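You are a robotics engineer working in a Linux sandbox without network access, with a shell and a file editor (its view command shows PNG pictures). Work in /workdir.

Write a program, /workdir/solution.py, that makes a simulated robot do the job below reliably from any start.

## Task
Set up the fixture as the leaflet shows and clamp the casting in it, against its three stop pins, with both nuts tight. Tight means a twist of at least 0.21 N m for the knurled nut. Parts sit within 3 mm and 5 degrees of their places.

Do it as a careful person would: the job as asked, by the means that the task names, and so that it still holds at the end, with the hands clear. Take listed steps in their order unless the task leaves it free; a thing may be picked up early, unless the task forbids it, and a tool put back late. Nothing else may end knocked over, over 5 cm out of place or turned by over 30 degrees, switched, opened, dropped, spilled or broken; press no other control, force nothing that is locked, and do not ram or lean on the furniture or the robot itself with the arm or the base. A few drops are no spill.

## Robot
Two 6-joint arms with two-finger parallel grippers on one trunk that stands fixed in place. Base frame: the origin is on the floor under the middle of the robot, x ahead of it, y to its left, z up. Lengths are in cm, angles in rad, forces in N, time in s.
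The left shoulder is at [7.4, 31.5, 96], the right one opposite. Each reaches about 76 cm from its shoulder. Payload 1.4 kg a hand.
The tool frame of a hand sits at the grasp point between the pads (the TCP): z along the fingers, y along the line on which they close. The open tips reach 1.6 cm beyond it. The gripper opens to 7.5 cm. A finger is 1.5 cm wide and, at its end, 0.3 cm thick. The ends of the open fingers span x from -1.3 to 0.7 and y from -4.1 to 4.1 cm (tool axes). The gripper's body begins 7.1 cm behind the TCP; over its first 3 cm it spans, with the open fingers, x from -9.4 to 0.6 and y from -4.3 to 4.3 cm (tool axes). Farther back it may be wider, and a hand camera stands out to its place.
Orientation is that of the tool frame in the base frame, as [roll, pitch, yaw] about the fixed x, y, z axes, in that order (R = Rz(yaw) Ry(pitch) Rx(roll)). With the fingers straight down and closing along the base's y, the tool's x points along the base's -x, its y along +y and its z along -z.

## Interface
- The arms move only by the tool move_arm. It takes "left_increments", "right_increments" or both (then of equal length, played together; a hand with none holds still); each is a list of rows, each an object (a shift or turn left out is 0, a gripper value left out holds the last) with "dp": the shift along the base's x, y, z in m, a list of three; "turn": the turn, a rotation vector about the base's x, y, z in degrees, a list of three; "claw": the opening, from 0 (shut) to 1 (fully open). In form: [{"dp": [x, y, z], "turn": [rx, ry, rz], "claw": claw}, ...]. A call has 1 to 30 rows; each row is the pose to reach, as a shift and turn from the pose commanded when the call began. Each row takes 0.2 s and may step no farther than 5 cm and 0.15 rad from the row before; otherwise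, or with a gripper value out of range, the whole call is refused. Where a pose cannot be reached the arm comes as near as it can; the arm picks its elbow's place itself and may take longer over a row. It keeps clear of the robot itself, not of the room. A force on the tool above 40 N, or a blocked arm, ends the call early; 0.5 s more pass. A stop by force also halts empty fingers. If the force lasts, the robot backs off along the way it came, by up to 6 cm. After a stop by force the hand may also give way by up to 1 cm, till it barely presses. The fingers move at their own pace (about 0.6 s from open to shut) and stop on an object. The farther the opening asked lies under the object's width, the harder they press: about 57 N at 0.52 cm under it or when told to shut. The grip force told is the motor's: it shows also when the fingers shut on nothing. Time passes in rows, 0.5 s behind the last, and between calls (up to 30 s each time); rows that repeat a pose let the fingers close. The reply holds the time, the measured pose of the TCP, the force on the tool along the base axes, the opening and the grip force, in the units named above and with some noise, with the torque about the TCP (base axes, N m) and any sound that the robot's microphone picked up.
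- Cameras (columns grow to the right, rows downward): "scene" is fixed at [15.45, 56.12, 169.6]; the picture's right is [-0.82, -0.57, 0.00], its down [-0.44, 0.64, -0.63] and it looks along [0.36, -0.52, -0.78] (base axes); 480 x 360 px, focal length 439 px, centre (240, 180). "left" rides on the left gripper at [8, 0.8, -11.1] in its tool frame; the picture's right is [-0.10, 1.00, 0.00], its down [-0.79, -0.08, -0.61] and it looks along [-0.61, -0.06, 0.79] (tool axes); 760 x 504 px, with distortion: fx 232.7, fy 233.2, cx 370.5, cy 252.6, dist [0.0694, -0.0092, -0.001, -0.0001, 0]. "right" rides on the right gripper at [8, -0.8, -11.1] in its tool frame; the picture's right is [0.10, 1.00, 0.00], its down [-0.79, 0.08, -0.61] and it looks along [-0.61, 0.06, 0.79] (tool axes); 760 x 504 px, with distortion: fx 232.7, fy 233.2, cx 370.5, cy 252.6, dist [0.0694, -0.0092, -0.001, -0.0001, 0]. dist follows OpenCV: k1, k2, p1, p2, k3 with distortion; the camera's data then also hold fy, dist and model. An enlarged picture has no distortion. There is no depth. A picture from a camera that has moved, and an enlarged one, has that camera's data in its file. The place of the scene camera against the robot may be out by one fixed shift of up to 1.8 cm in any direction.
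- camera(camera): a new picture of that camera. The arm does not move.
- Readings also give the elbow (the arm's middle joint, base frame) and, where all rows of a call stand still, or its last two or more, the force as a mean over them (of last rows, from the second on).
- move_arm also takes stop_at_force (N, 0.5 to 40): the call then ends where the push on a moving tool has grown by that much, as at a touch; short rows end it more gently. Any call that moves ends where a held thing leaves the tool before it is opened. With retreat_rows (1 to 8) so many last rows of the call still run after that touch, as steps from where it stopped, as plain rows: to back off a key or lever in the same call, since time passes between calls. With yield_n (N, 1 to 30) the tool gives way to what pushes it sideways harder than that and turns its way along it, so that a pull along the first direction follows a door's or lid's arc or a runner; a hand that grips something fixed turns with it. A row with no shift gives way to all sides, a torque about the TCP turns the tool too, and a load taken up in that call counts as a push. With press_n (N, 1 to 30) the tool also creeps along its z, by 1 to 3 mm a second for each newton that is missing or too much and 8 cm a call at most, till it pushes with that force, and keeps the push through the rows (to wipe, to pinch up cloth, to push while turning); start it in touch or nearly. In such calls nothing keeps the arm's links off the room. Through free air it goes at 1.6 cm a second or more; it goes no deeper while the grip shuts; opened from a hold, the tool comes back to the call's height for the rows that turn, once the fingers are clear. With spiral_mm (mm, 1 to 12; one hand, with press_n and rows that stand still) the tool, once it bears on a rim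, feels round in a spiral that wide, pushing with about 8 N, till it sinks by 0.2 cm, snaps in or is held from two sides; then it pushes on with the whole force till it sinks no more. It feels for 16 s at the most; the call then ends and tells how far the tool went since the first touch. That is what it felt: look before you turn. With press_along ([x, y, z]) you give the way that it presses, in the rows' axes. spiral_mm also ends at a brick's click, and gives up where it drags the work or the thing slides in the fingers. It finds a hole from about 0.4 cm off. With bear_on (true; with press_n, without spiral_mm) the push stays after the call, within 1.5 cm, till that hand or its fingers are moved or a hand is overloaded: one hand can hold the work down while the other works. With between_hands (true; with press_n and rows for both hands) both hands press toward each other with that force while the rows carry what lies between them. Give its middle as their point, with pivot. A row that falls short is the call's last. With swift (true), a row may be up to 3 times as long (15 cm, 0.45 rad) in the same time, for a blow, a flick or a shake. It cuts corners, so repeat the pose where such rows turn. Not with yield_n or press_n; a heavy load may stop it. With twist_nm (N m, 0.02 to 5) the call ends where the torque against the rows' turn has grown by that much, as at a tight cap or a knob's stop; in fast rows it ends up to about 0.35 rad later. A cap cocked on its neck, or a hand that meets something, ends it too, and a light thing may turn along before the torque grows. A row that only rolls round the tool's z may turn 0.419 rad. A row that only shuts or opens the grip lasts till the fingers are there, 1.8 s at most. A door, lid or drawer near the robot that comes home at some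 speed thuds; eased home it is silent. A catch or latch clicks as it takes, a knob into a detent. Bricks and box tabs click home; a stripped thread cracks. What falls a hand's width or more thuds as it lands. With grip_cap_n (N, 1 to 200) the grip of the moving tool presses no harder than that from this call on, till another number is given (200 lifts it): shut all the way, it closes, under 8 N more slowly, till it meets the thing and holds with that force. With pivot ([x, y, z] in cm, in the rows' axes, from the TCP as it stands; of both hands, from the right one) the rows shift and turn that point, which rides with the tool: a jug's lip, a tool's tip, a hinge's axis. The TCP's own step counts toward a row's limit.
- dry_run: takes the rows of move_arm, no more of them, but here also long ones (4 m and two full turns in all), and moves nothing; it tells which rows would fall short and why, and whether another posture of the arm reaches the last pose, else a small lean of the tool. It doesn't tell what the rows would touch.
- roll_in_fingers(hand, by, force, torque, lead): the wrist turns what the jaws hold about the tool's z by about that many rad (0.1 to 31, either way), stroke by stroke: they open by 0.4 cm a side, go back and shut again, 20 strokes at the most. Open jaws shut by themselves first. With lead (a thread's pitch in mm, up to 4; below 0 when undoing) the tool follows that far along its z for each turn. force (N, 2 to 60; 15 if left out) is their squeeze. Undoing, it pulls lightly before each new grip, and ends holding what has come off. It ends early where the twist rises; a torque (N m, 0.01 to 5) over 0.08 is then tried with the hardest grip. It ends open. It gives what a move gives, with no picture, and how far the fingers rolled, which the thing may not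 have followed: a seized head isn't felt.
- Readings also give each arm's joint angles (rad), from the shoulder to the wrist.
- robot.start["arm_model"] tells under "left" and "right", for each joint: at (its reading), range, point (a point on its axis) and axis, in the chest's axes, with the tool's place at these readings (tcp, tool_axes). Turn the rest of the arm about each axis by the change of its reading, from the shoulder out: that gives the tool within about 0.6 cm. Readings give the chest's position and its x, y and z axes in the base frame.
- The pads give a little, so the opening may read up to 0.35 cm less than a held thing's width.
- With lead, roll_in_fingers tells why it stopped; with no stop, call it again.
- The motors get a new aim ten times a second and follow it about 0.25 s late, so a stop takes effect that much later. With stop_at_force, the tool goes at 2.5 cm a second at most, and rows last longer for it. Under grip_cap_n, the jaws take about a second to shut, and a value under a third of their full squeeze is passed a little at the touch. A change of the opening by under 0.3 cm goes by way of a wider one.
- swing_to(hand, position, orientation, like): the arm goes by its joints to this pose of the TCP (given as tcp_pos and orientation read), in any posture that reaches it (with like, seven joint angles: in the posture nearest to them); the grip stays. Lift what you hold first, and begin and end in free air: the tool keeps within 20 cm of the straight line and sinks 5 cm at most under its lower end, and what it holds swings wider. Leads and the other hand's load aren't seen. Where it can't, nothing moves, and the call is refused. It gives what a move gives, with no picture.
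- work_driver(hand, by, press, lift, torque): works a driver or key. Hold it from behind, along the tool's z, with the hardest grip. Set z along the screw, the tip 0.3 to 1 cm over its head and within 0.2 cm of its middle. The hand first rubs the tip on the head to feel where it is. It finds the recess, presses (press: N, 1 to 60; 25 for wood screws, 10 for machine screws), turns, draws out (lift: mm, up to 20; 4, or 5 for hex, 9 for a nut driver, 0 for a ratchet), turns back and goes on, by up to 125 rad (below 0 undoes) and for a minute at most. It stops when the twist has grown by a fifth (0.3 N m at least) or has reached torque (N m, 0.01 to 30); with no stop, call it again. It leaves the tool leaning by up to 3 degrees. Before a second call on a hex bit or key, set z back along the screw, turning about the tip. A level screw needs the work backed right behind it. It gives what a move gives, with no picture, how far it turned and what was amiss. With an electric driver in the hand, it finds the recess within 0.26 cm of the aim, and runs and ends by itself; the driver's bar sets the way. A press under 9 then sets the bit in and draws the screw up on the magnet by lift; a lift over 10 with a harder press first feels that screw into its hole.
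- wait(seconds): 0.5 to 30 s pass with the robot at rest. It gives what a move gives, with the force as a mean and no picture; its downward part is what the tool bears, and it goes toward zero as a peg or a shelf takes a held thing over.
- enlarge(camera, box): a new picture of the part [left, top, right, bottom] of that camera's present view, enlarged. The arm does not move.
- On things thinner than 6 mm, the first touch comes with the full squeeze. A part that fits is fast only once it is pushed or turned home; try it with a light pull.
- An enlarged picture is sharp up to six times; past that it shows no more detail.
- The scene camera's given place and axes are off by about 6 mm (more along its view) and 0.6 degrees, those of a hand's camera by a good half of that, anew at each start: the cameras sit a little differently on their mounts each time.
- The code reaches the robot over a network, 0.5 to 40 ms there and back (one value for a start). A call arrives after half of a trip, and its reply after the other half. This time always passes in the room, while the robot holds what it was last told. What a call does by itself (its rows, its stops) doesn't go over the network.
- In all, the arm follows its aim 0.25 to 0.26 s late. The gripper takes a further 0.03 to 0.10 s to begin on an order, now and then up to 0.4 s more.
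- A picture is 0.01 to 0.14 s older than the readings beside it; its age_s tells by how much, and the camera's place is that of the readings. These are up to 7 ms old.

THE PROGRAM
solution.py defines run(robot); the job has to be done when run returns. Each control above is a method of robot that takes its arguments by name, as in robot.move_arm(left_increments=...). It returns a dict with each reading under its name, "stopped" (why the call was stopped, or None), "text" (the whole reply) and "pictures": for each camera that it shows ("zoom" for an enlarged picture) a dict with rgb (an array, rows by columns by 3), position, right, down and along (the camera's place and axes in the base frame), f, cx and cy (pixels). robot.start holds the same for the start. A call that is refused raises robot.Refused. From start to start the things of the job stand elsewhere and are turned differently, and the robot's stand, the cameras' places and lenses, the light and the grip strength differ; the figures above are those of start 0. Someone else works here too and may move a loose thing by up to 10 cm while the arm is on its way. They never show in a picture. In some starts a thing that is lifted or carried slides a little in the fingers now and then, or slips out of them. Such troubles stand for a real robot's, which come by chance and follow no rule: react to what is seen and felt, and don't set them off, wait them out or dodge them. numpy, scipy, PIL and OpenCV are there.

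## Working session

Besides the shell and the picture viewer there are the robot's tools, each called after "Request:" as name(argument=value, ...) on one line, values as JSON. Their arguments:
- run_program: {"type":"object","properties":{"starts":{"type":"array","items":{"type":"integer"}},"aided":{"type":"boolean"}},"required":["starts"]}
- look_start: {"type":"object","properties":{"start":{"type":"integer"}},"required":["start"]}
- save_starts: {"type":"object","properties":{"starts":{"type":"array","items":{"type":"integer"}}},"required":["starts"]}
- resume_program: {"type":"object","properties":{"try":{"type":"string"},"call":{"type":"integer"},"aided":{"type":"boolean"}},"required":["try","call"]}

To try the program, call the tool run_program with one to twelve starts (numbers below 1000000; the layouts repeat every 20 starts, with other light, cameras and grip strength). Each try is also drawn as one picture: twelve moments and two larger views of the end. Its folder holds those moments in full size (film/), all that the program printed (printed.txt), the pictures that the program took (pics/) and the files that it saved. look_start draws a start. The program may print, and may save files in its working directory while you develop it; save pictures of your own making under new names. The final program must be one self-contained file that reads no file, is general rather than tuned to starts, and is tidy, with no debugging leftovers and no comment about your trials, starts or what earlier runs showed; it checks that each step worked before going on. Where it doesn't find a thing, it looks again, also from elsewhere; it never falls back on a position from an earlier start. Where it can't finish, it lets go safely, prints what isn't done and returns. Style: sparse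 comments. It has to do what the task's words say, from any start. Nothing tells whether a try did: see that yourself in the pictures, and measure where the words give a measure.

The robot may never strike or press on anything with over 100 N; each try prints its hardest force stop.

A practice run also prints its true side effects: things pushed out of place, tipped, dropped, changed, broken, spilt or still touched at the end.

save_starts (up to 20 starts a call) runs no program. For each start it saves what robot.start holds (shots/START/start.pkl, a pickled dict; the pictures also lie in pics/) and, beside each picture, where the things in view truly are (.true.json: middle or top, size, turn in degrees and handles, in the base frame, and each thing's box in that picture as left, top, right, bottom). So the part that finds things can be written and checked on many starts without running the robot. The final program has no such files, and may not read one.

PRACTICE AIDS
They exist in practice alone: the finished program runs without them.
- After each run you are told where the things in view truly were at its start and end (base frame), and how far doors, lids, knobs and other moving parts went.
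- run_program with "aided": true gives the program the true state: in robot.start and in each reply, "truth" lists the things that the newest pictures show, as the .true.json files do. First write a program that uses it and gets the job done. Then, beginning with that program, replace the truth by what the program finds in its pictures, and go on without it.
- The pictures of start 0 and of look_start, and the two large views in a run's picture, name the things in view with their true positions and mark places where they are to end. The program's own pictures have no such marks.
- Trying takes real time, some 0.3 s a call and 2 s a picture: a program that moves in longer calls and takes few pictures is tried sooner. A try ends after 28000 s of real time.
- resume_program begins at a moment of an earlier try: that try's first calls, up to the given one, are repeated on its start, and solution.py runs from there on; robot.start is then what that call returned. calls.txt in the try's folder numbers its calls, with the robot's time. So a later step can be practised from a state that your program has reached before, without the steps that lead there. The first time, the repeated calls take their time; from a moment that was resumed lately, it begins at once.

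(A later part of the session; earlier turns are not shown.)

```bash
cd /workdir; cat src/f_sight.py src/g_hands.py
```

```text
# ---------------------------------------------------------------- what is where

WORKPLACE = vec(48, 0, 76)
VIEWPOINTS = [(42, 27, 96), (44, 14, 94), (40, 38, 94), (49, 22, 93), (35, 20, 96)]


class Cell:
    """The two arms and all that is known about the bench."""

    def __init__(self, robot):
        self.robot = robot
        self.left, self.right = (Arm(robot, side, Pose(-WORKPLACE)) for side in ('left', 'right'))
        self.studs = [Body(STUD, Pose((x, y, 0))) for x, y in STUDS]
        self.bolts = [Body(BOLT, Pose((x, y, 0))) for x, y in BOLTS]
        self.loose, self.placed = [], []

    def bodies(self, *but):
        return [body for body in self.studs + self.bolts + self.placed + self.loose if not any(body is b for b in but)]

    def screens(self, arm, *but):
        """All that can hide something from a hand's camera."""
        if arm.held:
            arm.held.pose = arm.pose * arm.in_hand
        hand = arm.hand()
        hand.solids = hand.solids[:6]
        return [hand] + self.bodies(*but) + [held for held in [arm.held] if held and held not in but]

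    def calibrate(self, arm, view):
        """Finds from the fingers' outlines how the camera sits on the hand."""
        points, tangents = finger_edges(float(arm.read('gripper_width')))
        shifts = np.mgrid[-1:1:0.06, -1:1:0.06, -1.8:1.81:0.15].reshape(3, -1).T
        scores = agreement(view, edge_field(view.tone, 2.5), points, tangents, -shifts @ arm.mount.R.T, arm.mount)

        def model(values, _):
            return points, tangents, arm.mount * Pose(values[:3], rot(values[3:])), None

        fit = fit_edges(view, model, [0.3, 0.3, 0.6] + [0.004] * 3, reaches(7), np.r_[shifts[scores.argmax()], 0, 0, 0])
        if fit.support > 0.6:
            arm.mount = model(fit.values, None)[2]
        view.pose = arm.pose * arm.mount
        return fit.support > 0.6

    def register(self, arm, view, search=False):
        """Corrects the arm's and the view's pose by what the view shows of the plate."""
        camera, screens = arm.pose * arm.mount, self.screens(arm)
        root = np.linalg.cholesky(arm.doubt(camera)[1])
        near = np.clip(view.on_plane(view.size / 2, 0)[0], -12, 12)
        spacing = float(np.clip(6 / view.scale(near), 0.15, 0.4))

        def model(values, frozen):
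            pose = camera.moved(*np.split(root @ values, 2))
            if not frozen:
                points, tangents = PLATE.edges(pose.p, spacing, screens, 0.15)
                curves = [(points[points[:, 2] == 0], tangents[points[:, 2] == 0])]
                for stud in self.studs:
                    points, tangents = stud.edges(pose.p, spacing, [s for s in screens if s is not stud], 0.1)
                    curves.append((stud.pose(points[points[:, 2] > 0.1]), tangents[points[:, 2] > 0.1]))
                frozen = joined(curves)
            return *frozen, pose, frozen

        start = np.zeros(6)
        blur = norm(np.c_[np.eye(3), np.cross(np.eye(3), near - camera.p).T] @ root)
        if search or blur > 0.35:
            view.pose = camera
            rings, pixels = spot_rings(view, spot_plate(view, vec(0, 0, 0), 6, range(-9, 10, 3))[1] if search else Pose())
            if len(rings) > 2:
                start, blur = least_squares(
                    lambda v: np.r_[(view.project(rings, camera.moved(*np.split(root @ v, 2))) - pixels).ravel()
                                    / (0.1 * view.scale(near)), 0.3 * v], start, loss='soft_l1').x, 0.12
        fit = fit_edges(view, model, np.ones(6), reaches((0.15 + 2 * blur) * view.scale(near)), start, painted=True)
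        good = fit.support > 0.55 and fit.count > 40
        if good:
            arm.correct(camera, root @ fit.values, root @ fit.spread @ root.T)
        view.pose = arm.pose * arm.mount
        return good

    def locate(self, arm, view):
        """Registers a view, allowing for more error if need be."""
        for slack in (0, 0.6, 1.5):
            arm.unsettle(slack)
            if self.register(arm, view):
                return True
        return False

    def take_viewpoint(self, arm, number):
        point = arm.base(vec(1, arm.sign, 1) * VIEWPOINTS[number % len(VIEWPOINTS)])
        arm.travel(pinching(point, arm.facing(point), 15), point[2] - 3)

    def view_plate(self, arm, search=False):
        """Looks down on the plate."""
        point = vec(0, 0, 16)
        arm.travel(pinching(point, arm.facing(point) / 2, 25), 15)
        view = arm.look(vec(-2, 0, 0), 26)
        return view if self.register(arm, view, search) or self.register(arm, view, True) else None

    def find_plate(self, arm):
        calibrated, guess = False, arm.base
        for number in range(len(VIEWPOINTS)):
            arm.base = guess
            self.take_viewpoint(arm, number)
            calibrated = calibrated or self.calibrate(arm, arm.look(arm.pose(0.5 * Z), 6.5))
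            score, plate = spot_plate(arm.look(), vec(0, 0, 0), 12, range(-180, 180, 5))
            arm.base = plate.inverse() * arm.base
            if score > 0.25 and calibrated and self.view_plate(arm, search=True):
                return
        raise Trouble(f'the {arm.side} hand does not find the plate')

    def fit_thing(self, arm, view, thing, shift, lift, lean, reach, *but):
        turn = 1e-4 if thing.kind.round else 0.08
        pivot = thing.pose(Z * thing.kind.grip)
        fit = fit_body(view, thing, pivot, np.eye(3), [shift, shift, lift, lean, lean, turn],
                       self.screens(arm, thing, *but) + [box_under(thing.pose.p[2] - 0.2)], reach)
        if not thing.kind.shows_in(view, fit.pose):
            fit.support = 0.0
        return fit

    def scan(self, arm, view, kinds, middle, half):
        """The things of these kinds that a view shows within a square."""
        found, step = [], float(np.clip(2 / view.scale(middle), 0.08, 0.2))
        for kind in kinds:
            for rest in kind.rests:
                poses = likely_poses(view, kind.solids, vec(*middle[:2], rest), half,
                                     [yawed(turn) for turn in kind.turns], step * max(1, kind.size / 4) ** 0.5,
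                                     [box_under(rest - 0.1)])
                tried = []
                for score, pose in poses[:40]:
                    if len(tried) > 5 or any(norm(pose.p - p) < 1 for p in tried) or not kind.shows_in(view, pose):
                        continue
                    tried.append(pose.p)
                    fit = self.fit_thing(arm, view, Thing(kind, pose), 0.3, 0.1, 0.01, 0.25)
                    found.append((fit.support + score, fit.support, Thing(kind, fit.pose)))
        things = []
        for merit, support, thing in sorted(found, key=lambda entry: -entry[0]):
            if merit > 0.95 and not any(thing.overlaps(other, view) for other in things):
                thing.merit, thing.support = merit, support
                things.append(thing)
        return things

    def survey(self, arm, kinds, number=0):
        """Notes the loose things on an arm's side of the plate."""
        self.take_viewpoint(arm, number)
        self.locate(arm, arm.look(vec(0, 0, 0), 20))
        middle = vec(-2, 30 * arm.sign, -1)
        self.loose = [thing for thing in self.loose if thing.kind not in kinds]
        self.loose += self.scan(arm, arm.look(middle, 21), kinds, middle, 17)

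    def find_again(self, arm, thing, within):
        """Measures a loose thing from close by. Tells whether it is still there."""
        kind = thing.kind
        view = arm.look(thing.middle, kind.frame + within + 1.8)
        poses = [thing.pose]
        if within > 0.5:
            poses = [pose for _, pose in likely_poses(view, kind.solids, thing.pose.p, within, [thing.pose.R], 0.08,
                                                      [box_under(thing.pose.p[2] - 0.1)])[:3]]
        fits = [self.fit_thing(arm, view, Thing(kind, pose), 0.5, 0.4, 0.025, 0.25, thing) for pose in poses]
        best = max(fits, key=lambda fit: fit.support, default=None)
        if best is None or best.support < 0.42:
            return False
        thing.pose = best.pose
        return True

    def fit_held(self, arm, view, search=False):
        """Measures how the held thing sits in the fingers. A search also finds it after a slide."""
        thing, tool = arm.held, arm.pose
        thing.pose = tool * arm.in_hand
        screens, pinch = self.screens(arm, thing), tool(PINCH)
        sag = 0.06 if thing.kind.weight else 0.015

        def fitted(pose, loose):
            return fit_body(view, Body(thing.solids, pose), pinch, tool.R,
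                            [0.1 * loose, 0.07, 0.1 * loose, sag, 0.03 * loose, sag], screens, 0.1 + 0.08 * loose)

        best = fitted(thing.pose, 1)
        if search and best.support < 0.85 or best.support < 0.45:
            field = edge_field(view.tone, max(0.05 * view.scale(pinch), 0.7))
            shifts = np.mgrid[-1.2:1.21:0.08, 0:1, -1.2:1.21:0.08].reshape(3, -1).T @ tool.R.T
            guesses = []
            for turn in np.radians(range(-24, 25, 6)):
                pose = thing.pose.turned_about(pinch, tool.R[:, 1] * turn)
                points, tangents = Body(thing.solids, pose).edges(view.pose.p, thing.kind.size / 25, screens[:1])
                scores = agreement(view, field, pose(points), tangents @ pose.R.T, shifts)
                guesses.append((scores.max(), pose.moved(shifts[scores.argmax()])))
            for _, pose in sorted(guesses, key=lambda guess: -guess[0])[:2]:
                fit = fitted(pose, 3)
                fit.support -= 0.08
                best = max(best, fit, key=lambda fit: fit.support)
        if best.support > 0.45:
            thing.pose, arm.in_hand = best.pose, tool.inverse() * best.pose
        return best.support > 0.45


def box_under(height):
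    return Body([box((-90, -90, height - 5), (90, 90, height))], Pose())
# ---------------------------------------------------------------- picking and placing

CARRY = 13.0
FINE = np.r_[0.055, 0.055, 0.12, np.radians([1.3, 1.3, 1.3])]
ROUGH = np.r_[0.1, 0.1, 0.07, np.radians([1.2, 1.2, 1.5])]
SEARCH = [(0, 0), (0, 0), (0, 0), (0.17, 0), (-0.17, 0), (0, 0.17), (0, -0.17), (0, 0), (0.3, 0), (-0.3, 0)]


class Stance:
    """How the hand stands at a thing: the fingers' heading and tilt, and how wide they open."""

    def __init__(self, heading, tilt, opening, merit):
        self.heading, self.tilt, self.opening, self.merit = heading, tilt, opening, merit


class Handler(Cell):
    def obstacles(self, point, *but):
        return np.vstack([body.wires() for body in self.bodies(*but) if norm(body.pose.p - point) < 24] + [point - 50 * Z])

    def stance(self, arm, thing, pose, headings, tilt, obstacles):
        """The stance at a thing's pose that leaves the most reach, room and sight."""
        kind, options = thing.kind, []
        point = pose(Z * kind.grip)
        angles = arm.solve(pinching(point, arm.facing(point), 40))[0]
        for heading in headings:
            tool = pinching(point, heading, tilt)
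            low, miss = arm.solve(tool, angles)
            if miss < 0.05:
                high, miss = arm.solve(tool.moved(4 * Z), low)
                low[2] = min(low[2], high[2])
            merit = -5 * miss - 0.003 * abs(wrap(heading - arm.facing(point))) - 2 * max(0, 0.85 - low[2])
            if miss > 0.2:
                options.append(Stance(heading, tilt, kind.width + 1.2, merit - 1))
                continue
            eye = (tool.moved(1.5 * Z) * arm.mount).p
            near = pose(np.c_[circle(0, 0, 0.6, 6), np.zeros(6)])
            merit -= 0.5 * max([body.hides(near, eye, 0).mean() for body in self.bodies(thing)
                                if body.distance(pose.p) > 0.6], default=0)
            room = {spare: min(arm.hand(tool, min(kind.width + spare, OPENING)).distance(obstacles).min(), 0.8)
                    for spare in (0, 1.2, 2.0)}
            spare = 2.0 if room[2.0] > 0.6 else 1.2
            options.append(Stance(heading, tilt, min(kind.width + spare, OPENING), merit + min(room[0], room[spare])))
        return max(options, key=lambda stance: stance.merit)

    def plan(self, arm, thing, seat, flip=0):
        """The stances at a thing and at its seat. They share their tilt."""
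        ends, plans = [], []
        for pose in (thing.pose, seat):
            headings = arm.facing(pose.p) + np.arange(-45, 46, 15) if thing.kind.round else [wrap(pose.yaw + flip)]
            ends.append((pose, headings, self.obstacles(pose.p, thing)))
        for tilt in range(8, 45, 3):
            plans.append([self.stance(arm, thing, pose, headings, tilt, obstacles) for pose, headings, obstacles in ends])
            if min(stance.merit for stance in plans[-1]) > 0.68:
                break
        return max(plans, key=lambda plan: min(stance.merit for stance in plan) - 0.003 * plan[0].tilt)

    def pick(self, arm, thing, stance):
        kind, yaw = thing.kind, thing.pose.yaw

        def grasp(lift):
            turn = 0 if kind.round else wrap(thing.pose.yaw - yaw)
            return pinching(thing.pose(Z * kind.grip) + lift * Z, stance.heading + turn, stance.tilt)

        arm.travel(grasp(kind.high - kind.grip + 2.5), CARRY, stance.opening)
        if not self.find_again(arm, thing, 1.8):
            return False
        over = grasp(kind.high - kind.grip + 0.7)
        arm.drive(arm.line(over) + arm.line(grasp(0.6), 0.8, arm.solve(over)[0]))
        if not self.find_again(arm, thing, 0.4):
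            return False
        arm.settle(grasp(0), PINCH, ROUGH)
        in_hand = arm.pose.inverse() * thing.pose
        if abs(arm.grip(0) - kind.width + 0.15) > 0.5:
            arm.grip(stance.opening)
            return False
        self.loose.remove(thing)
        arm.held, arm.in_hand, arm.load = thing, in_hand.moved(-Y * in_hand(Z * kind.grip)[1]), kind.weight
        arm.go(arm.pose.moved(2.5 * Z), 0.7, touching=True)
        return True

    def carrying(self, arm, seat, stance):
        """The tool's pose that has the held thing at a seat."""
        if not arm.held.kind.round:
            return seat * arm.in_hand.inverse()
        axes = attitude(stance.heading, stance.tilt)
        axes = rot(np.cross(axes @ arm.in_hand.R[:, 2], Z)) @ axes
        return Pose(seat.p - axes @ arm.in_hand.p, axes)

    def watch(self, arm, margin=3.5, search=False):
        """Measures the plate and the held thing in one picture."""
        thing = arm.held
        thing.pose = arm.pose * arm.in_hand
        view = arm.look(thing.middle - 0.5 * Z, thing.kind.frame + margin)
        seen = self.locate(arm, view)
        return self.fit_held(arm, view, search) and seen

    def bring(self, arm, seat, stance, lift):
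        arm.travel(self.carrying(arm, seat.moved(lift * Z), stance), CARRY)
        self.watch(arm, 9, search=True)

    def line_up(self, arm, pose, stance):
        """Brings the held thing to a pose, by eye."""
        for _ in range(4):
            seen = self.watch(arm)
            goal, tip = self.carrying(arm, pose, stance), arm.in_hand(Z * arm.held.kind.low)
            near = norm(arm.miss(goal, tip)[:3]) < 0.3
            arm.settle(goal, tip, FINE)
            if seen and near:
                return

    def lift_of(self, arm, seat):
        return (arm.pose * arm.in_hand).p[2] - seat.p[2]

    def lower(self, arm, seat, stance, lift, force):
        push = arm.in_hand(Z * arm.held.kind.low), -force * Z
        arm.go(self.carrying(arm, seat.moved(lift * Z), stance), 0.6, push=push)
        return push

    def enter(self, arm, seat, stance, entry):
        """Gets the held thing into its hole or onto its stud, which it meets at the entry's height over the seat."""
        bias = np.zeros(3)
        for offset in SEARCH:
            aim = seat.moved(bias + yawed(stance.heading) @ vec(*offset, 0))
            self.line_up(arm, aim.moved((entry + 0.25) * Z), stance)
            push = self.lower(arm, aim, stance, entry - 0.25, 2.0)
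            if self.lift_of(arm, aim) > entry - 0.45:
                arm.wiggle(push, 0.7)
            if self.lift_of(arm, aim) < entry - 0.45:
                return
            # It stands on the rim, so its height is known, and with that its distance from the camera.
            arm.relax()
            if self.watch(arm):
                if self.lift_of(arm, aim) < entry - 0.45:
                    return
                ray = unit((arm.pose * arm.in_hand)(Z * arm.held.kind.low) - (arm.pose * arm.mount).p)
                bias = ray / ray[2] * np.clip(self.lift_of(arm, seat) - entry + 0.08, -0.25, 0.25)
            arm.go(self.carrying(arm, seat.moved(bias + (entry + 0.35) * Z), stance))
        raise Trouble(f'the {arm.held.kind.name} does not go into its place')

    def let_go(self, arm, stance):
        thing, arm.load = arm.held, 0.0
        arm.relax()
        thing.pose, arm.held = arm.pose * arm.in_hand, None
        arm.grip(stance.opening)
        arm.go(arm.pose.moved(max(thing.kind.high - thing.kind.grip + 1, 2.5) * Z), 0.8)
        return thing

    def inspect(self, arm, thing, seat):
        """Measures a thing that was put at a seat. Tells whether it is there or just above."""
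        view = arm.look(Body(thing.solids, seat).corners().mean(0), thing.kind.frame + 5)
        thing.pose = seat
        self.placed.append(thing)
        self.locate(arm, view)
        self.placed.remove(thing)
        fits = [self.fit_thing(arm, view, Thing(thing.kind, seat.moved(lift * Z)), 0.1, 0.25, 0.02, 0.25)
                for lift in (0, 0.5, 1.0)]
        best = max(fits, key=lambda fit: fit.support - 0.1 * abs(fit.pose.p[2] - seat.p[2]))
        thing.pose = best.pose
        return best.support > 0.5
```

```bash
cd /workdir; cat src/h_job.py; cat dev/h.py dev/x6.py
```

```text
# ---------------------------------------------------------------- the job

CASTING_SEAT = Pose(BOSS + vec(0.085, -0.08, PAD.high))
STRAP_HEIGHT = PAD.high + CASTING.solids[0].high
WASHER_HEIGHT = STRAP_HEIGHT + STRAP.high
NUT_HEIGHT = WASHER_HEIGHT + WASHER.high
STAGE = vec(-9.0, -6.0, 0)
THREAD_START = STUD_TOP - 0.77
PITCH = 0.125


class Job(Handler):
    def park(self, arm):
        self.take_viewpoint(arm, 0)

    def next_of(self, arm, kind):
        for number in range(len(VIEWPOINTS) + 1):
            things = [thing for thing in self.loose if thing.kind is kind]
            if things:
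                return min(things, key=lambda thing: (round(thing.pose.p[0] / 4), abs(thing.pose.p[1])))
            self.survey(arm, SUPPLY[arm.side], number)
        raise Trouble(f'no {kind.name} is found')

    def fetch(self, arm, kind, seat):
        """Takes a part of a kind. Gives the stance for its seat."""
        for attempt in range(5):
            thing = self.next_of(arm, kind)
            first, last = self.plan(arm, thing, seat)
            if self.pick(arm, thing, first):
                return last
            self.survey(arm, SUPPLY[arm.side], attempt)
        raise Trouble(f'no {kind.name} can be taken')

    def insert(self, arm, seat, stance, entry):
        self.bring(arm, seat, stance, entry + 2.2)
        arm.go(self.carrying(arm, seat.moved((entry + 0.4) * Z), stance), 0.6)
        self.enter(arm, seat, stance, entry)
        push = self.lower(arm, seat, stance, 0.1, 2.0)
        if self.lift_of(arm, seat) > 0.25:
            arm.wiggle(push, 0.7)
            self.lift_of(arm, seat)
        thing = self.let_go(arm, stance)
        self.inspect(arm, thing, seat)
        thing.pose = seat
        self.placed.append(thing)

    def set_part(self, kind, seat, entry):
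        self.insert(self.left, seat, self.fetch(self.left, kind, seat), entry)

    def set_casting(self):
        arm, clear = self.right, CASTING_SEAT.moved(vec(-0.65, 0.7, 0))
        stance = self.fetch(arm, CASTING, clear)
        self.bring(arm, clear, stance, 7.0)
        grip = arm.in_hand(Z * CASTING.grip)
        for lift in (3.3, 0.6):
            goal = self.carrying(arm, clear.moved(lift * Z), stance)
            arm.go(goal, 0.7)
            self.watch(arm, 9)
            arm.settle(self.carrying(arm, clear.moved(lift * Z), stance), grip, 2 * ROUGH)
        arm.go(self.carrying(arm, clear, stance), 0.4, touching=True)
        arm.load = 0.0
        for force in (vec(4, -4, -1, 0, 0, -15), vec(8, -8, -1, 0, 0, -25)):
            arm.go(self.carrying(arm, CASTING_SEAT, stance), 0.3, push=(grip, force))
            self.watch(arm, 9)
        thing = self.let_go(arm, stance)
        self.inspect(arm, thing, CASTING_SEAT)
        self.placed.append(thing)

    def set_strap(self, x, y):
        """The right hand lays the strap on the plate, where the left one can take it the right way round."""
        flip = 0 if x > 0 else 180
        arm, stage = self.right, Pose(STAGE, yawed(110 if flip else -50))
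        stance = self.fetch(arm, STRAP, stage)
        self.bring(arm, stage, stance, 2.2)
        arm.go(self.carrying(arm, stage.moved(0.5 * Z), stance), 0.6)
        arm.settle(self.carrying(arm, stage.moved(0.4 * Z), stance), PINCH, 2 * ROUGH)
        self.lower(arm, stage, stance, 0.05, 0.5)
        thing = self.let_go(arm, stance)
        self.loose.append(thing)
        self.park(arm)
        arm, seat = self.left, Pose((x, y, STRAP_HEIGHT), yawed(flip))
        first, last = self.plan(arm, thing, seat, flip)
        if not self.pick(arm, thing, first):
            raise Trouble('pick failed')
        self.insert(arm, seat, last, STUD_TOP - STRAP_HEIGHT)

    def plan_strokes(self, arm, stud):
        """The tilt at which the hand swings widest about a stud, and the headings at the swing's ends."""
        low, high = (stud + Z * (height + NUT.grip) for height in (NUT_HEIGHT, STUD_TOP))
        obstacles, facing, plans = self.obstacles(stud), arm.facing(stud), []
        for tilt in range(11, 45, 3):
            ends = []
            for way in (1, -1):
                angles, end = arm.solve(pinching(high, facing, 40))[0], facing
                for heading in facing + way * np.arange(10, 71, 5):
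                    angles, miss = arm.solve(pinching(high, heading, tilt), angles)
                    if miss > 0.05 or arm.hand(pinching(low, heading, tilt), NUT.width + 1.6).distance(obstacles).min() < 0.5:
                        break
                    end = heading
                ends.append(end)
            plans.append((ends[0] - ends[1] - 0.1 * tilt, tilt, *ends))
        return max(plans)[1:]

    def turn_nut(self, arm, stud, degrees, step, **options):
        """Turns the hand clockwise about a stud, following the thread."""
        start = arm.pose
        return arm.follow([start.turned_about(stud, -np.radians(angle) * Z).moved(-angle / 360 * PITCH * Z)
                           for angle in np.linspace(0, degrees, 2 + int(degrees / step))[1:]], touching=True, **options)

    def start_nut(self, arm, stud, tilt, first, last):
        seat, stance = Pose(stud + THREAD_START * Z), Stance(first - (first - last) / 4, tilt, NUT.width + 1.6, 0)
        nut = self.next_of(arm, NUT)
        headings = arm.facing(nut.pose.p) + np.arange(-45, 46, 15)
        if not self.pick(arm, nut, self.stance(arm, nut, nut.pose, headings, tilt, self.obstacles(nut.pose.p, nut))):
            raise Trouble('pick failed')
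        entry = STUD_TOP - THREAD_START
        self.bring(arm, seat, stance, entry + 2.2)
        arm.go(self.carrying(arm, seat.moved((entry + 0.4) * Z), stance), 0.6)
        self.line_up(arm, seat.moved((entry + 0.25) * Z), stance)
        push = self.lower(arm, seat, stance, entry - 0.25, 2.0)
        if self.lift_of(arm, seat) > 0.3:
            arm.wiggle(push, 0.7)
        self.lift_of(arm, seat)
        self.turn_nut(arm, stud, stance.heading - last, 5, push=push)
        self.lift_of(arm, seat)
        self.watch(arm)
        arm.relax()
        nut.pose, arm.held = seat, None
        self.placed.append(nut)
        return nut

    def set_nut(self, x, y):
        arm, stud = self.left, vec(x, y, 0)
        tilt, first, last = self.plan_strokes(arm, stud)
        dbg('STROKES', tilt, first, last)
        nut = self.start_nut(arm, stud, tilt, first, last)
        height = THREAD_START
        for stroke in range(60):
            point = stud + Z * (height + NUT.grip)
            arm.follow([pinching(point, heading, tilt) for heading in np.linspace(last, first, 2 + int((first - last) / 8))],
                       opening=NUT.width + 1.6)
            dbg('  back', arm.miss(pinching(point, first, tilt), PINCH) * D, arm.twist(stud))
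            if stroke % 5 == 0 or height < NUT_HEIGHT + 0.15:
                self.placed.remove(nut)
                if self.inspect(arm, nut, Pose(stud + height * Z)):
                    height = (height + nut.pose.p[2]) / 2
                nut.pose = Pose(stud + height * Z)
                self.placed.append(nut)
            done = self.turn_nut(arm, stud, first - last, 8, opening=NUT.width - 0.22, twist_nm=0.3,
                                 push=(PINCH, -1.0 * Z))
            dbg('  stroke', stroke, height, done, arm.twist(stud), arm.read('finger_force'), arm.read('gripper_width'),
                arm.read('wrist_force'), bearing(-arm.pose.R[:, 0]) - last)
            height -= (first - last) / 360 * PITCH
            if not done or arm.twist(stud) > 0.3:
                break
        arm.relax()
        point = stud + Z * (NUT_HEIGHT + NUT.grip)
        arm.follow([pinching(point, heading, tilt)
                    for heading in np.linspace(bearing(-arm.pose.R[:, 0]), first, 2 + int((first - last) / 8))], opening=NUT.width + 1.6)
        arm.settle(pinching(point, first, tilt), PINCH, ROUGH)
        arm.grip(0)
        for torque in (0, 10, 20, 30, 40, 50, 50):
            self.turn_nut(arm, stud, 0.5, 8, push=(PINCH, vec(0, 0, 0, 0, 0, -torque)))
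            arm.take_reading(self.robot.wait(seconds=0.5))
            dbg('  tighten', torque, arm.twist(stud), arm.read('torque'), arm.read('wrist_force'), bearing(-arm.pose.R[:, 0]) - first)
        arm.relax()
        arm.grip(NUT.width + 1.6)
        arm.go(arm.pose.moved(3 * Z), 0.8)
        self.placed.remove(nut)
        self.inspect(arm, nut, Pose(stud + NUT_HEIGHT * Z))
        self.placed.append(nut)

    def work(self):
        for arm in (self.right, self.left):
            self.park(arm)
        for arm in (self.right, self.left):
            self.find_plate(arm)
            self.survey(arm, SUPPLY[arm.side])
        for kind in (PAD, PIN, POST):
            for x, y in HOLES[kind.name]:
                self.set_part(kind, Pose((x, y, 0)), SPIGOT)
        self.park(self.left)
        self.set_casting()
        for x, y in STUDS:
            self.park(self.left)
            self.set_strap(x, y)
        for x, y in STUDS:
            self.set_part(WASHER, Pose((x, y, WASHER_HEIGHT)), STUD_TOP - WASHER_HEIGHT)
        for x, y in STUDS:
            self.set_nut(x, y)
        self.park(self.left)


SUPPLY = {'left': [PAD, PIN, POST, WASHER, NUT], 'right': [CASTING, STRAP]}


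def run(robot):
    Job(robot).work()
import pickle,time,os,sys,traceback
np.set_printoptions(precision=2,suppress=True,linewidth=250,floatmode="fixed",sign=" ")
D=vec(1,1,1,57.3,57.3,57.3)
class DBG: n=0;log=[];f=None;dir='.';draw=True;truth={};k=0
def dbg(*a):
    if DBG.f is None: DBG.f=open(DBG.dir+'/dbg.txt','w')
    print('%03d'%DBG.n,*[round(float(x),2) if isinstance(x,(float,np.floating)) else x for x in a],file=DBG.f,flush=True)
class Logged:
    def __init__(s,r): s.r=r;s.start=DBG.start=pickle.load(open(RESUME,'rb'))['start'] if RESUME else dict(r.start);s.Refused=getattr(r,'Refused',Exception)
    def __getattr__(s,name):
        def call(**k):
            r=getattr(s.r,name)(**k);DBG.n+=1
            DBG.log.append((name,k,{a:({c:{x:y for x,y in p.items() if x!='rgb'} for c,p in b.items()} if a=='pictures' else b) for a,b in r.items()}))
            if r.get('stopped'): dbg('STOPPED',r['stopped'])
            t=r.get('text','')
            for w in ('reach','sound','heard','clear of','thud','click'):
                if w in t: dbg('TEXT',[l for l in t.split('\n') if w in l][0][:260]);break
            return r
        return call
def _draw(view,pts,tag,col=(255,0,255)):
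    if not DBG.draw: return
    if getattr(view,'im',None) is None: view.im=view.rgb.copy();view.n=DBG.n
    for p in view.project(pts):
        if np.abs(p).max()<5000: cv2.circle(view.im,(int(round(p[0]*8)),int(round(p[1]*8))),6,col,-1,cv2.LINE_AA,3)
    cv2.imwrite(DBG.dir+'/o_%03d.jpg'%view.n,view.im[...,::-1],[1,88])
_fe=fit_edges
def fit_edges(view,model,*a,**k):
    f=_fe(view,model,*a,**k);DBG.fit=f;DBG.model=model;return f
def _last(view,col):
    P,_,c,_=DBG.model(DBG.fit.values,None);p=view.pose;view.pose=c;_draw(view,P,'',col);view.pose=p
def hook(cls,name):
    def deco(g):
        f=getattr(cls,name,None)
        if f: setattr(cls,name,lambda *a,**k:g(f,*a,**k))
    return deco
@hook(Cell,'register')
def _(f,c,arm,view,*a,**k):
    p=arm.pose;r=f(c,arm,view,*a,**k);dbg(' reg',arm.side[0],r,DBG.fit.support,DBG.fit.count,p.to(arm.pose)*D);_last(view,(0,255,0));return r
@hook(Cell,'calibrate')
def _(f,c,arm,view,*a,**k):
    p=arm.mount;r=f(c,arm,view,*a,**k);dbg(' cal',arm.side[0],r,DBG.fit.support,DBG.fit.count,p.to(arm.mount)*D);_last(view,(0,255,255));return r
@hook(Cell,'scan')
def _(f,c,arm,view,*a,**k):
    t=time.time();r=f(c,arm,view,*a,**k);dbg(' scan',time.time()-t,'; '.join('%s %s %.0f s%.2f m%.2f'%(x.kind.name,x.pose.p,x.pose.yaw,x.support,x.merit) for x in r))
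    for x in r: _draw(view,x.pose(x.edges(view.pose.p,.15)[0]),'')
    return r
_fb=fit_body
def fit_body(view,body,*a,**k):
    f=_fb(view,body,*a,**k);DBG.fits.append((f,DBG.model,f.support));return f
DBG.fits=[]
def _chosen(view,pose,col=(255,0,255)):
    s=' '.join('%.2f%s'%(x[2],'*' if x[0].pose is pose else '') for x in DBG.fits)
    for f,m,_ in DBG.fits:
        if f.pose is pose: DBG.fit,DBG.model=f,m;_last(view,col)
    return s
@hook(Cell,'find_again')
def _(f,c,arm,thing,*a,**k):
    DBG.fits=[];p=thing.pose;r=f(c,arm,thing,*a,**k);dbg(' again',thing.kind.name,r,_chosen(DBG.view,thing.pose),p.to(thing.pose)*D);return r
@hook(Cell,'fit_held')
def _(f,c,arm,view,*a,**k):
    DBG.fits=[];p=arm.in_hand;r=f(c,arm,view,*a,**k);dbg(' held',r,_chosen(view,arm.held.pose),p.to(arm.in_hand)*D,'at',arm.held.pose(Z*arm.held.kind.low),arm.held.pose.lean,arm.held.pose.yaw);return r
@hook(Handler,'inspect')
def _(f,c,arm,thing,seat,*a,**k):
    DBG.fits=[];r=f(c,arm,thing,seat,*a,**k);dbg('INSPECT',thing.kind.name,r,_chosen(DBG.view,thing.pose),seat.to(thing.pose)*D);return r
@hook(Handler,'plan')
def _(f,c,arm,thing,seat,*a,**k):
    t=time.time();r=f(c,arm,thing,seat,*a,**k);dbg('PLAN',thing.kind.name,thing.pose.p,seat.p,*['h%.0f t%.0f o%.1f m%.2f'%(s.heading,s.tilt,s.opening,s.merit) for s in r],time.time()-t);return r
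@hook(Handler,'lift_of')
def _(f,c,arm,seat):
    r=f(c,arm,seat);dbg('  lift',r,((arm.pose*arm.in_hand)(Z*arm.held.kind.low)-seat.p)[:2]);return r
KINDS={k.name:k for k in (PAD,PIN,POST,WASHER,NUT,STRAP,CASTING)}
def _pack(v):
    if isinstance(v,Thing): return ('T',v.kind.name,v.pose.p,v.pose.R)
    if isinstance(v,Pose): return ('P',v.p,v.R)
    if isinstance(v,list): return [_pack(x) for x in v]
    return v
def _unpack(v):
    if isinstance(v,tuple) and v[0]=='T': return Thing(KINDS[v[1]],Pose(*v[2:]))
    if isinstance(v,tuple) and v[0]=='P': return Pose(*v[1:])
    if isinstance(v,list): return [_unpack(x) for x in v]
    return v
def checkpoint(c):
    st={'n':DBG.n,'start':DBG.start,'cell':{k:_pack(v) for k,v in vars(c).items() if k not in('robot','left','right','studs','bolts')}}
    for a in (c.left,c.right):
        st[a.side]={k:_pack(v) for k,v in vars(a).items() if k not in('robot','chain','friction','casing','lens')};st[a.side+'f']=vars(a.friction)
        st[a.side]['reading']={k:v for k,v in a.reading.items() if k!='pictures'}
    pickle.dump(st,open(DBG.dir+'/ck_%03d.pkl'%DBG.n,'wb'));dbg('CHECKPOINT')
RESUME=None
def resume(c):
    if not RESUME: return False
    st=pickle.load(open(RESUME,'rb'));DBG.n=st['n']
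    for k,v in st['cell'].items(): setattr(c,k,_unpack(v))
    for a in (c.left,c.right):
        for k,v in st[a.side].items(): setattr(a,k,_unpack(v))
        vars(a.friction).update(st[a.side+'f'])
    return True
@hook(Arm,'look')
def _(f,arm,*a,**k):
    DBG.view=f(arm,*a,**k);return DBG.view
@hook(Arm,'nudge')
def _(f,arm,goal,pt,*a,**k):
    p=arm.pose;r=f(arm,goal,pt,*a,**k);dbg('  nudge',goal(pt)-p(pt),'->',goal(pt)-arm.pose(pt),(arm.pose.to(goal)*D)[3:].round(1));return r
@hook(Arm,'go')
def _(f,arm,goal,*a,**k):
    r=f(arm,goal,*a,**k);dbg('  go',arm.pose.to(goal)*D,'F',arm.read('wrist_force'));return r
@hook(Arm,'grip')
def _(f,arm,o,*a,**k):
    p=arm.pose;r=f(arm,o,*a,**k);dbg('  grip',o,r,arm.read('finger_force'),p.to(arm.pose)*D);return r
_run=run
def run(robot):
    try: _run(Logged(robot))
    finally: pickle.dump((({k:v for k,v in DBG.start.items()}),DBG.log),open(DBG.dir+'/log.pkl','wb'))
DBG.views={}
@hook(Arm,'look')
def _(f,arm,*a,**k):
    v=f(arm,*a,**k)
    if os.environ.get('KEEP'): DBG.views[DBG.n]=(v,arm)
    return v
@hook(Arm,'travel')
def _(f,arm,goal,*a,**k):
    r=f(arm,goal,*a,**k);dbg('  travel',arm.side[0],arm.pose.to(goal)*D,'elb',arm.motors[2],'fr',np.degrees(arm.friction.state[:,0]),np.degrees(arm.friction.state[:,1]));return r
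def _skip(name):
    @hook(Job,name)
    def _(f,c,*a,**k):
        try: f(c,*a,**k)
        except Trouble as e:
            dbg('TROUBLE',name,e);print('TROUBLE',name,e)
            for arm in (c.left,c.right):
                if arm.held or arm.pose.p[2]<15:
                    arm.held,arm.load=None,0.0
                    arm.grip(5)
                    c.park(arm)
                    arm.look();arm.look(vec(3,20*arm.sign,0),22)
for n in ('set_part','set_casting','set_strap','set_nut'): _skip(n)
```

```bash
cd /workdir; grep -l spiral dev/* runs/*/calls.txt 2>/dev/null; grep -h spiral runs/*/calls.txt | cut -c1-400 | head; echo; cat dev/x5.py | head -60; cat dev/replay.py; cat dev/mont.py
```

```text
def run(robot):
    c=Job(robot);arm=c.left
    for a in (c.right,c.left): c.park(a)
    c.find_plate(arm);c.survey(arm,[PAD,PIN,POST,WASHER,NUT])
    nut=c.nearest(NUT);x,y=STUDS[1];seat=Pose((x,y,STUD_TOP))
    tilt=20;f=arm.facing(seat.p)
    s0=c.stance(arm,nut,nut.pose,arm.facing(nut.pose.p)+np.arange(-45,46,15),tilt,c.obstacles(nut.pose.p,nut))
    if not c.pick(arm,nut,s0): return
    s=Stance(f+45,tilt,5,0)
    c.bring(arm,seat,s,2.2)
    arm.go(c.carrying(arm,seat.moved(.4*Z),s),.6)
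    c.line_up(arm,seat.moved(.25*Z),s)
    push=c.lower(arm,seat,s,-.25,2);c.lift_of(arm,seat);c.watch(arm)
    arm.wiggle(push,.7);c.lift_of(arm,seat);c.watch(arm)
    def say(): dbg('   F',arm.read('wrist_force'),'T',arm.read('torque'),arm.reading['text'].split('\n')[0][:150])
    def arc(h0,h1,lift,push=None):
        path=[arm.angles]
        for h in np.linspace(h0,h1,12)[1:]:
            path.append(arm.solve(pinching(seat.p+(lift+NUT.grip)*Z,h,tilt),path[-1])[0])
        arm.drive(path[1:],push=push,touching=True);say()
    lift=c.lift_of(arm,seat)
    for k in range(8):
        arc(f+45,f-45,lift-.05,(PINCH,-2*Z));c.lift_of(arm,seat);c.watch(arm);lift=c.lift_of(arm,seat)
        if k<1:
            arm.drive([arm.angles],push=(PINCH,3*Z));c.watch(arm)
            if c.lift_of(arm,seat)>lift+.25: dbg('NOT ON');c.lower(arm,seat,Stance(f-45,tilt,5,0),lift,2)
        arm.relax();arm.held=None;arm.grip(4.6)
        arc(f-45,f+45,lift)
        c.inspect(arm,nut,seat.moved(lift*Z));lift=nut.pose.p[2]-STUD_TOP;dbg('NUT',k,lift)
        arm.settle(pinching(seat.p+(lift+NUT.grip)*Z,f+45,tilt),PINCH,ROUGH)
        arm.in_hand=arm.pose.inverse()*nut.pose;arm.grip(0,grip_cap_n=200);arm.held=nut
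    arm.relax();arm.held=None;arm.grip(4.6);arm.go(arm.pose.moved(3*Z));c.inspect(arm,nut,seat.moved(lift*Z))
# replay.py run_dir [solution]: feeds recorded replies to the current solution
import sys,pickle,glob,os,shutil,numpy as np
from PIL import Image
d=sys.argv[1];start,log=pickle.load(open(d+'/log.pkl','rb'))
PICS=sorted((f for f in glob.glob(d+'/pics/*.png') if '/000_' not in f),key=lambda f:int(os.path.basename(f).split('_')[0]))
PICS=PICS[len(PICS)-sum(len(l[2].get('pictures') or ()) for l in log):]
class End(BaseException): pass
class R:
    Refused=type('Refused',(Exception,),{})
    def __init__(s): s.start=start;s.i=0
    def __getattr__(s,name):
        def call(**k):
            if name=='swing_to' and (s.i>=len(log) or log[s.i][0]!=name): raise s.Refused
            if name=='move_arm' and os.environ.get('SKIP') and s.i<len(log) and log[s.i][0]!=name: return s.last
            if name in('camera','enlarge'):
                while s.i<len(log) and log[s.i][0]=='move_arm' and os.environ.get('SKIP'): s.i+=1
            if s.i>=len(log) or log[s.i][0]!=name: print('replay ends at',s.i,name);raise End
            r=dict(log[s.i][2]);s.i+=1
            if r.get('pictures'): r['pictures']={c:dict(p,rgb=np.array(Image.open(PICS.pop(0)).convert('RGB'))) for c,p in r['pictures'].items()}
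            if name=='move_arm': s.last=r
            return r
        return call
g={};exec(compile(open('/workdir/solution.py').read(),'solution.py','exec'),g)
shutil.rmtree('/tmp/rp',ignore_errors=True);os.makedirs('/tmp/rp');g['DBG'].dir='/tmp/rp'
try: g['run'](R())
except End: pass
if os.environ.get('KEEP'):
    pickle.dump({n:(v.pose.p,v.pose.R) for n,(v,a) in g['DBG'].views.items()}|{a.side:(a.mount.p,a.mount.R) for v,a in g['DBG'].views.values()},open(d+'/views.pkl','wb'))
import sys; sys.path.insert(0,'/workdir/dev')
from u import *
montage(sys.argv[3:],cols=int(sys.argv[1]),scale=float(sys.argv[2]))
```

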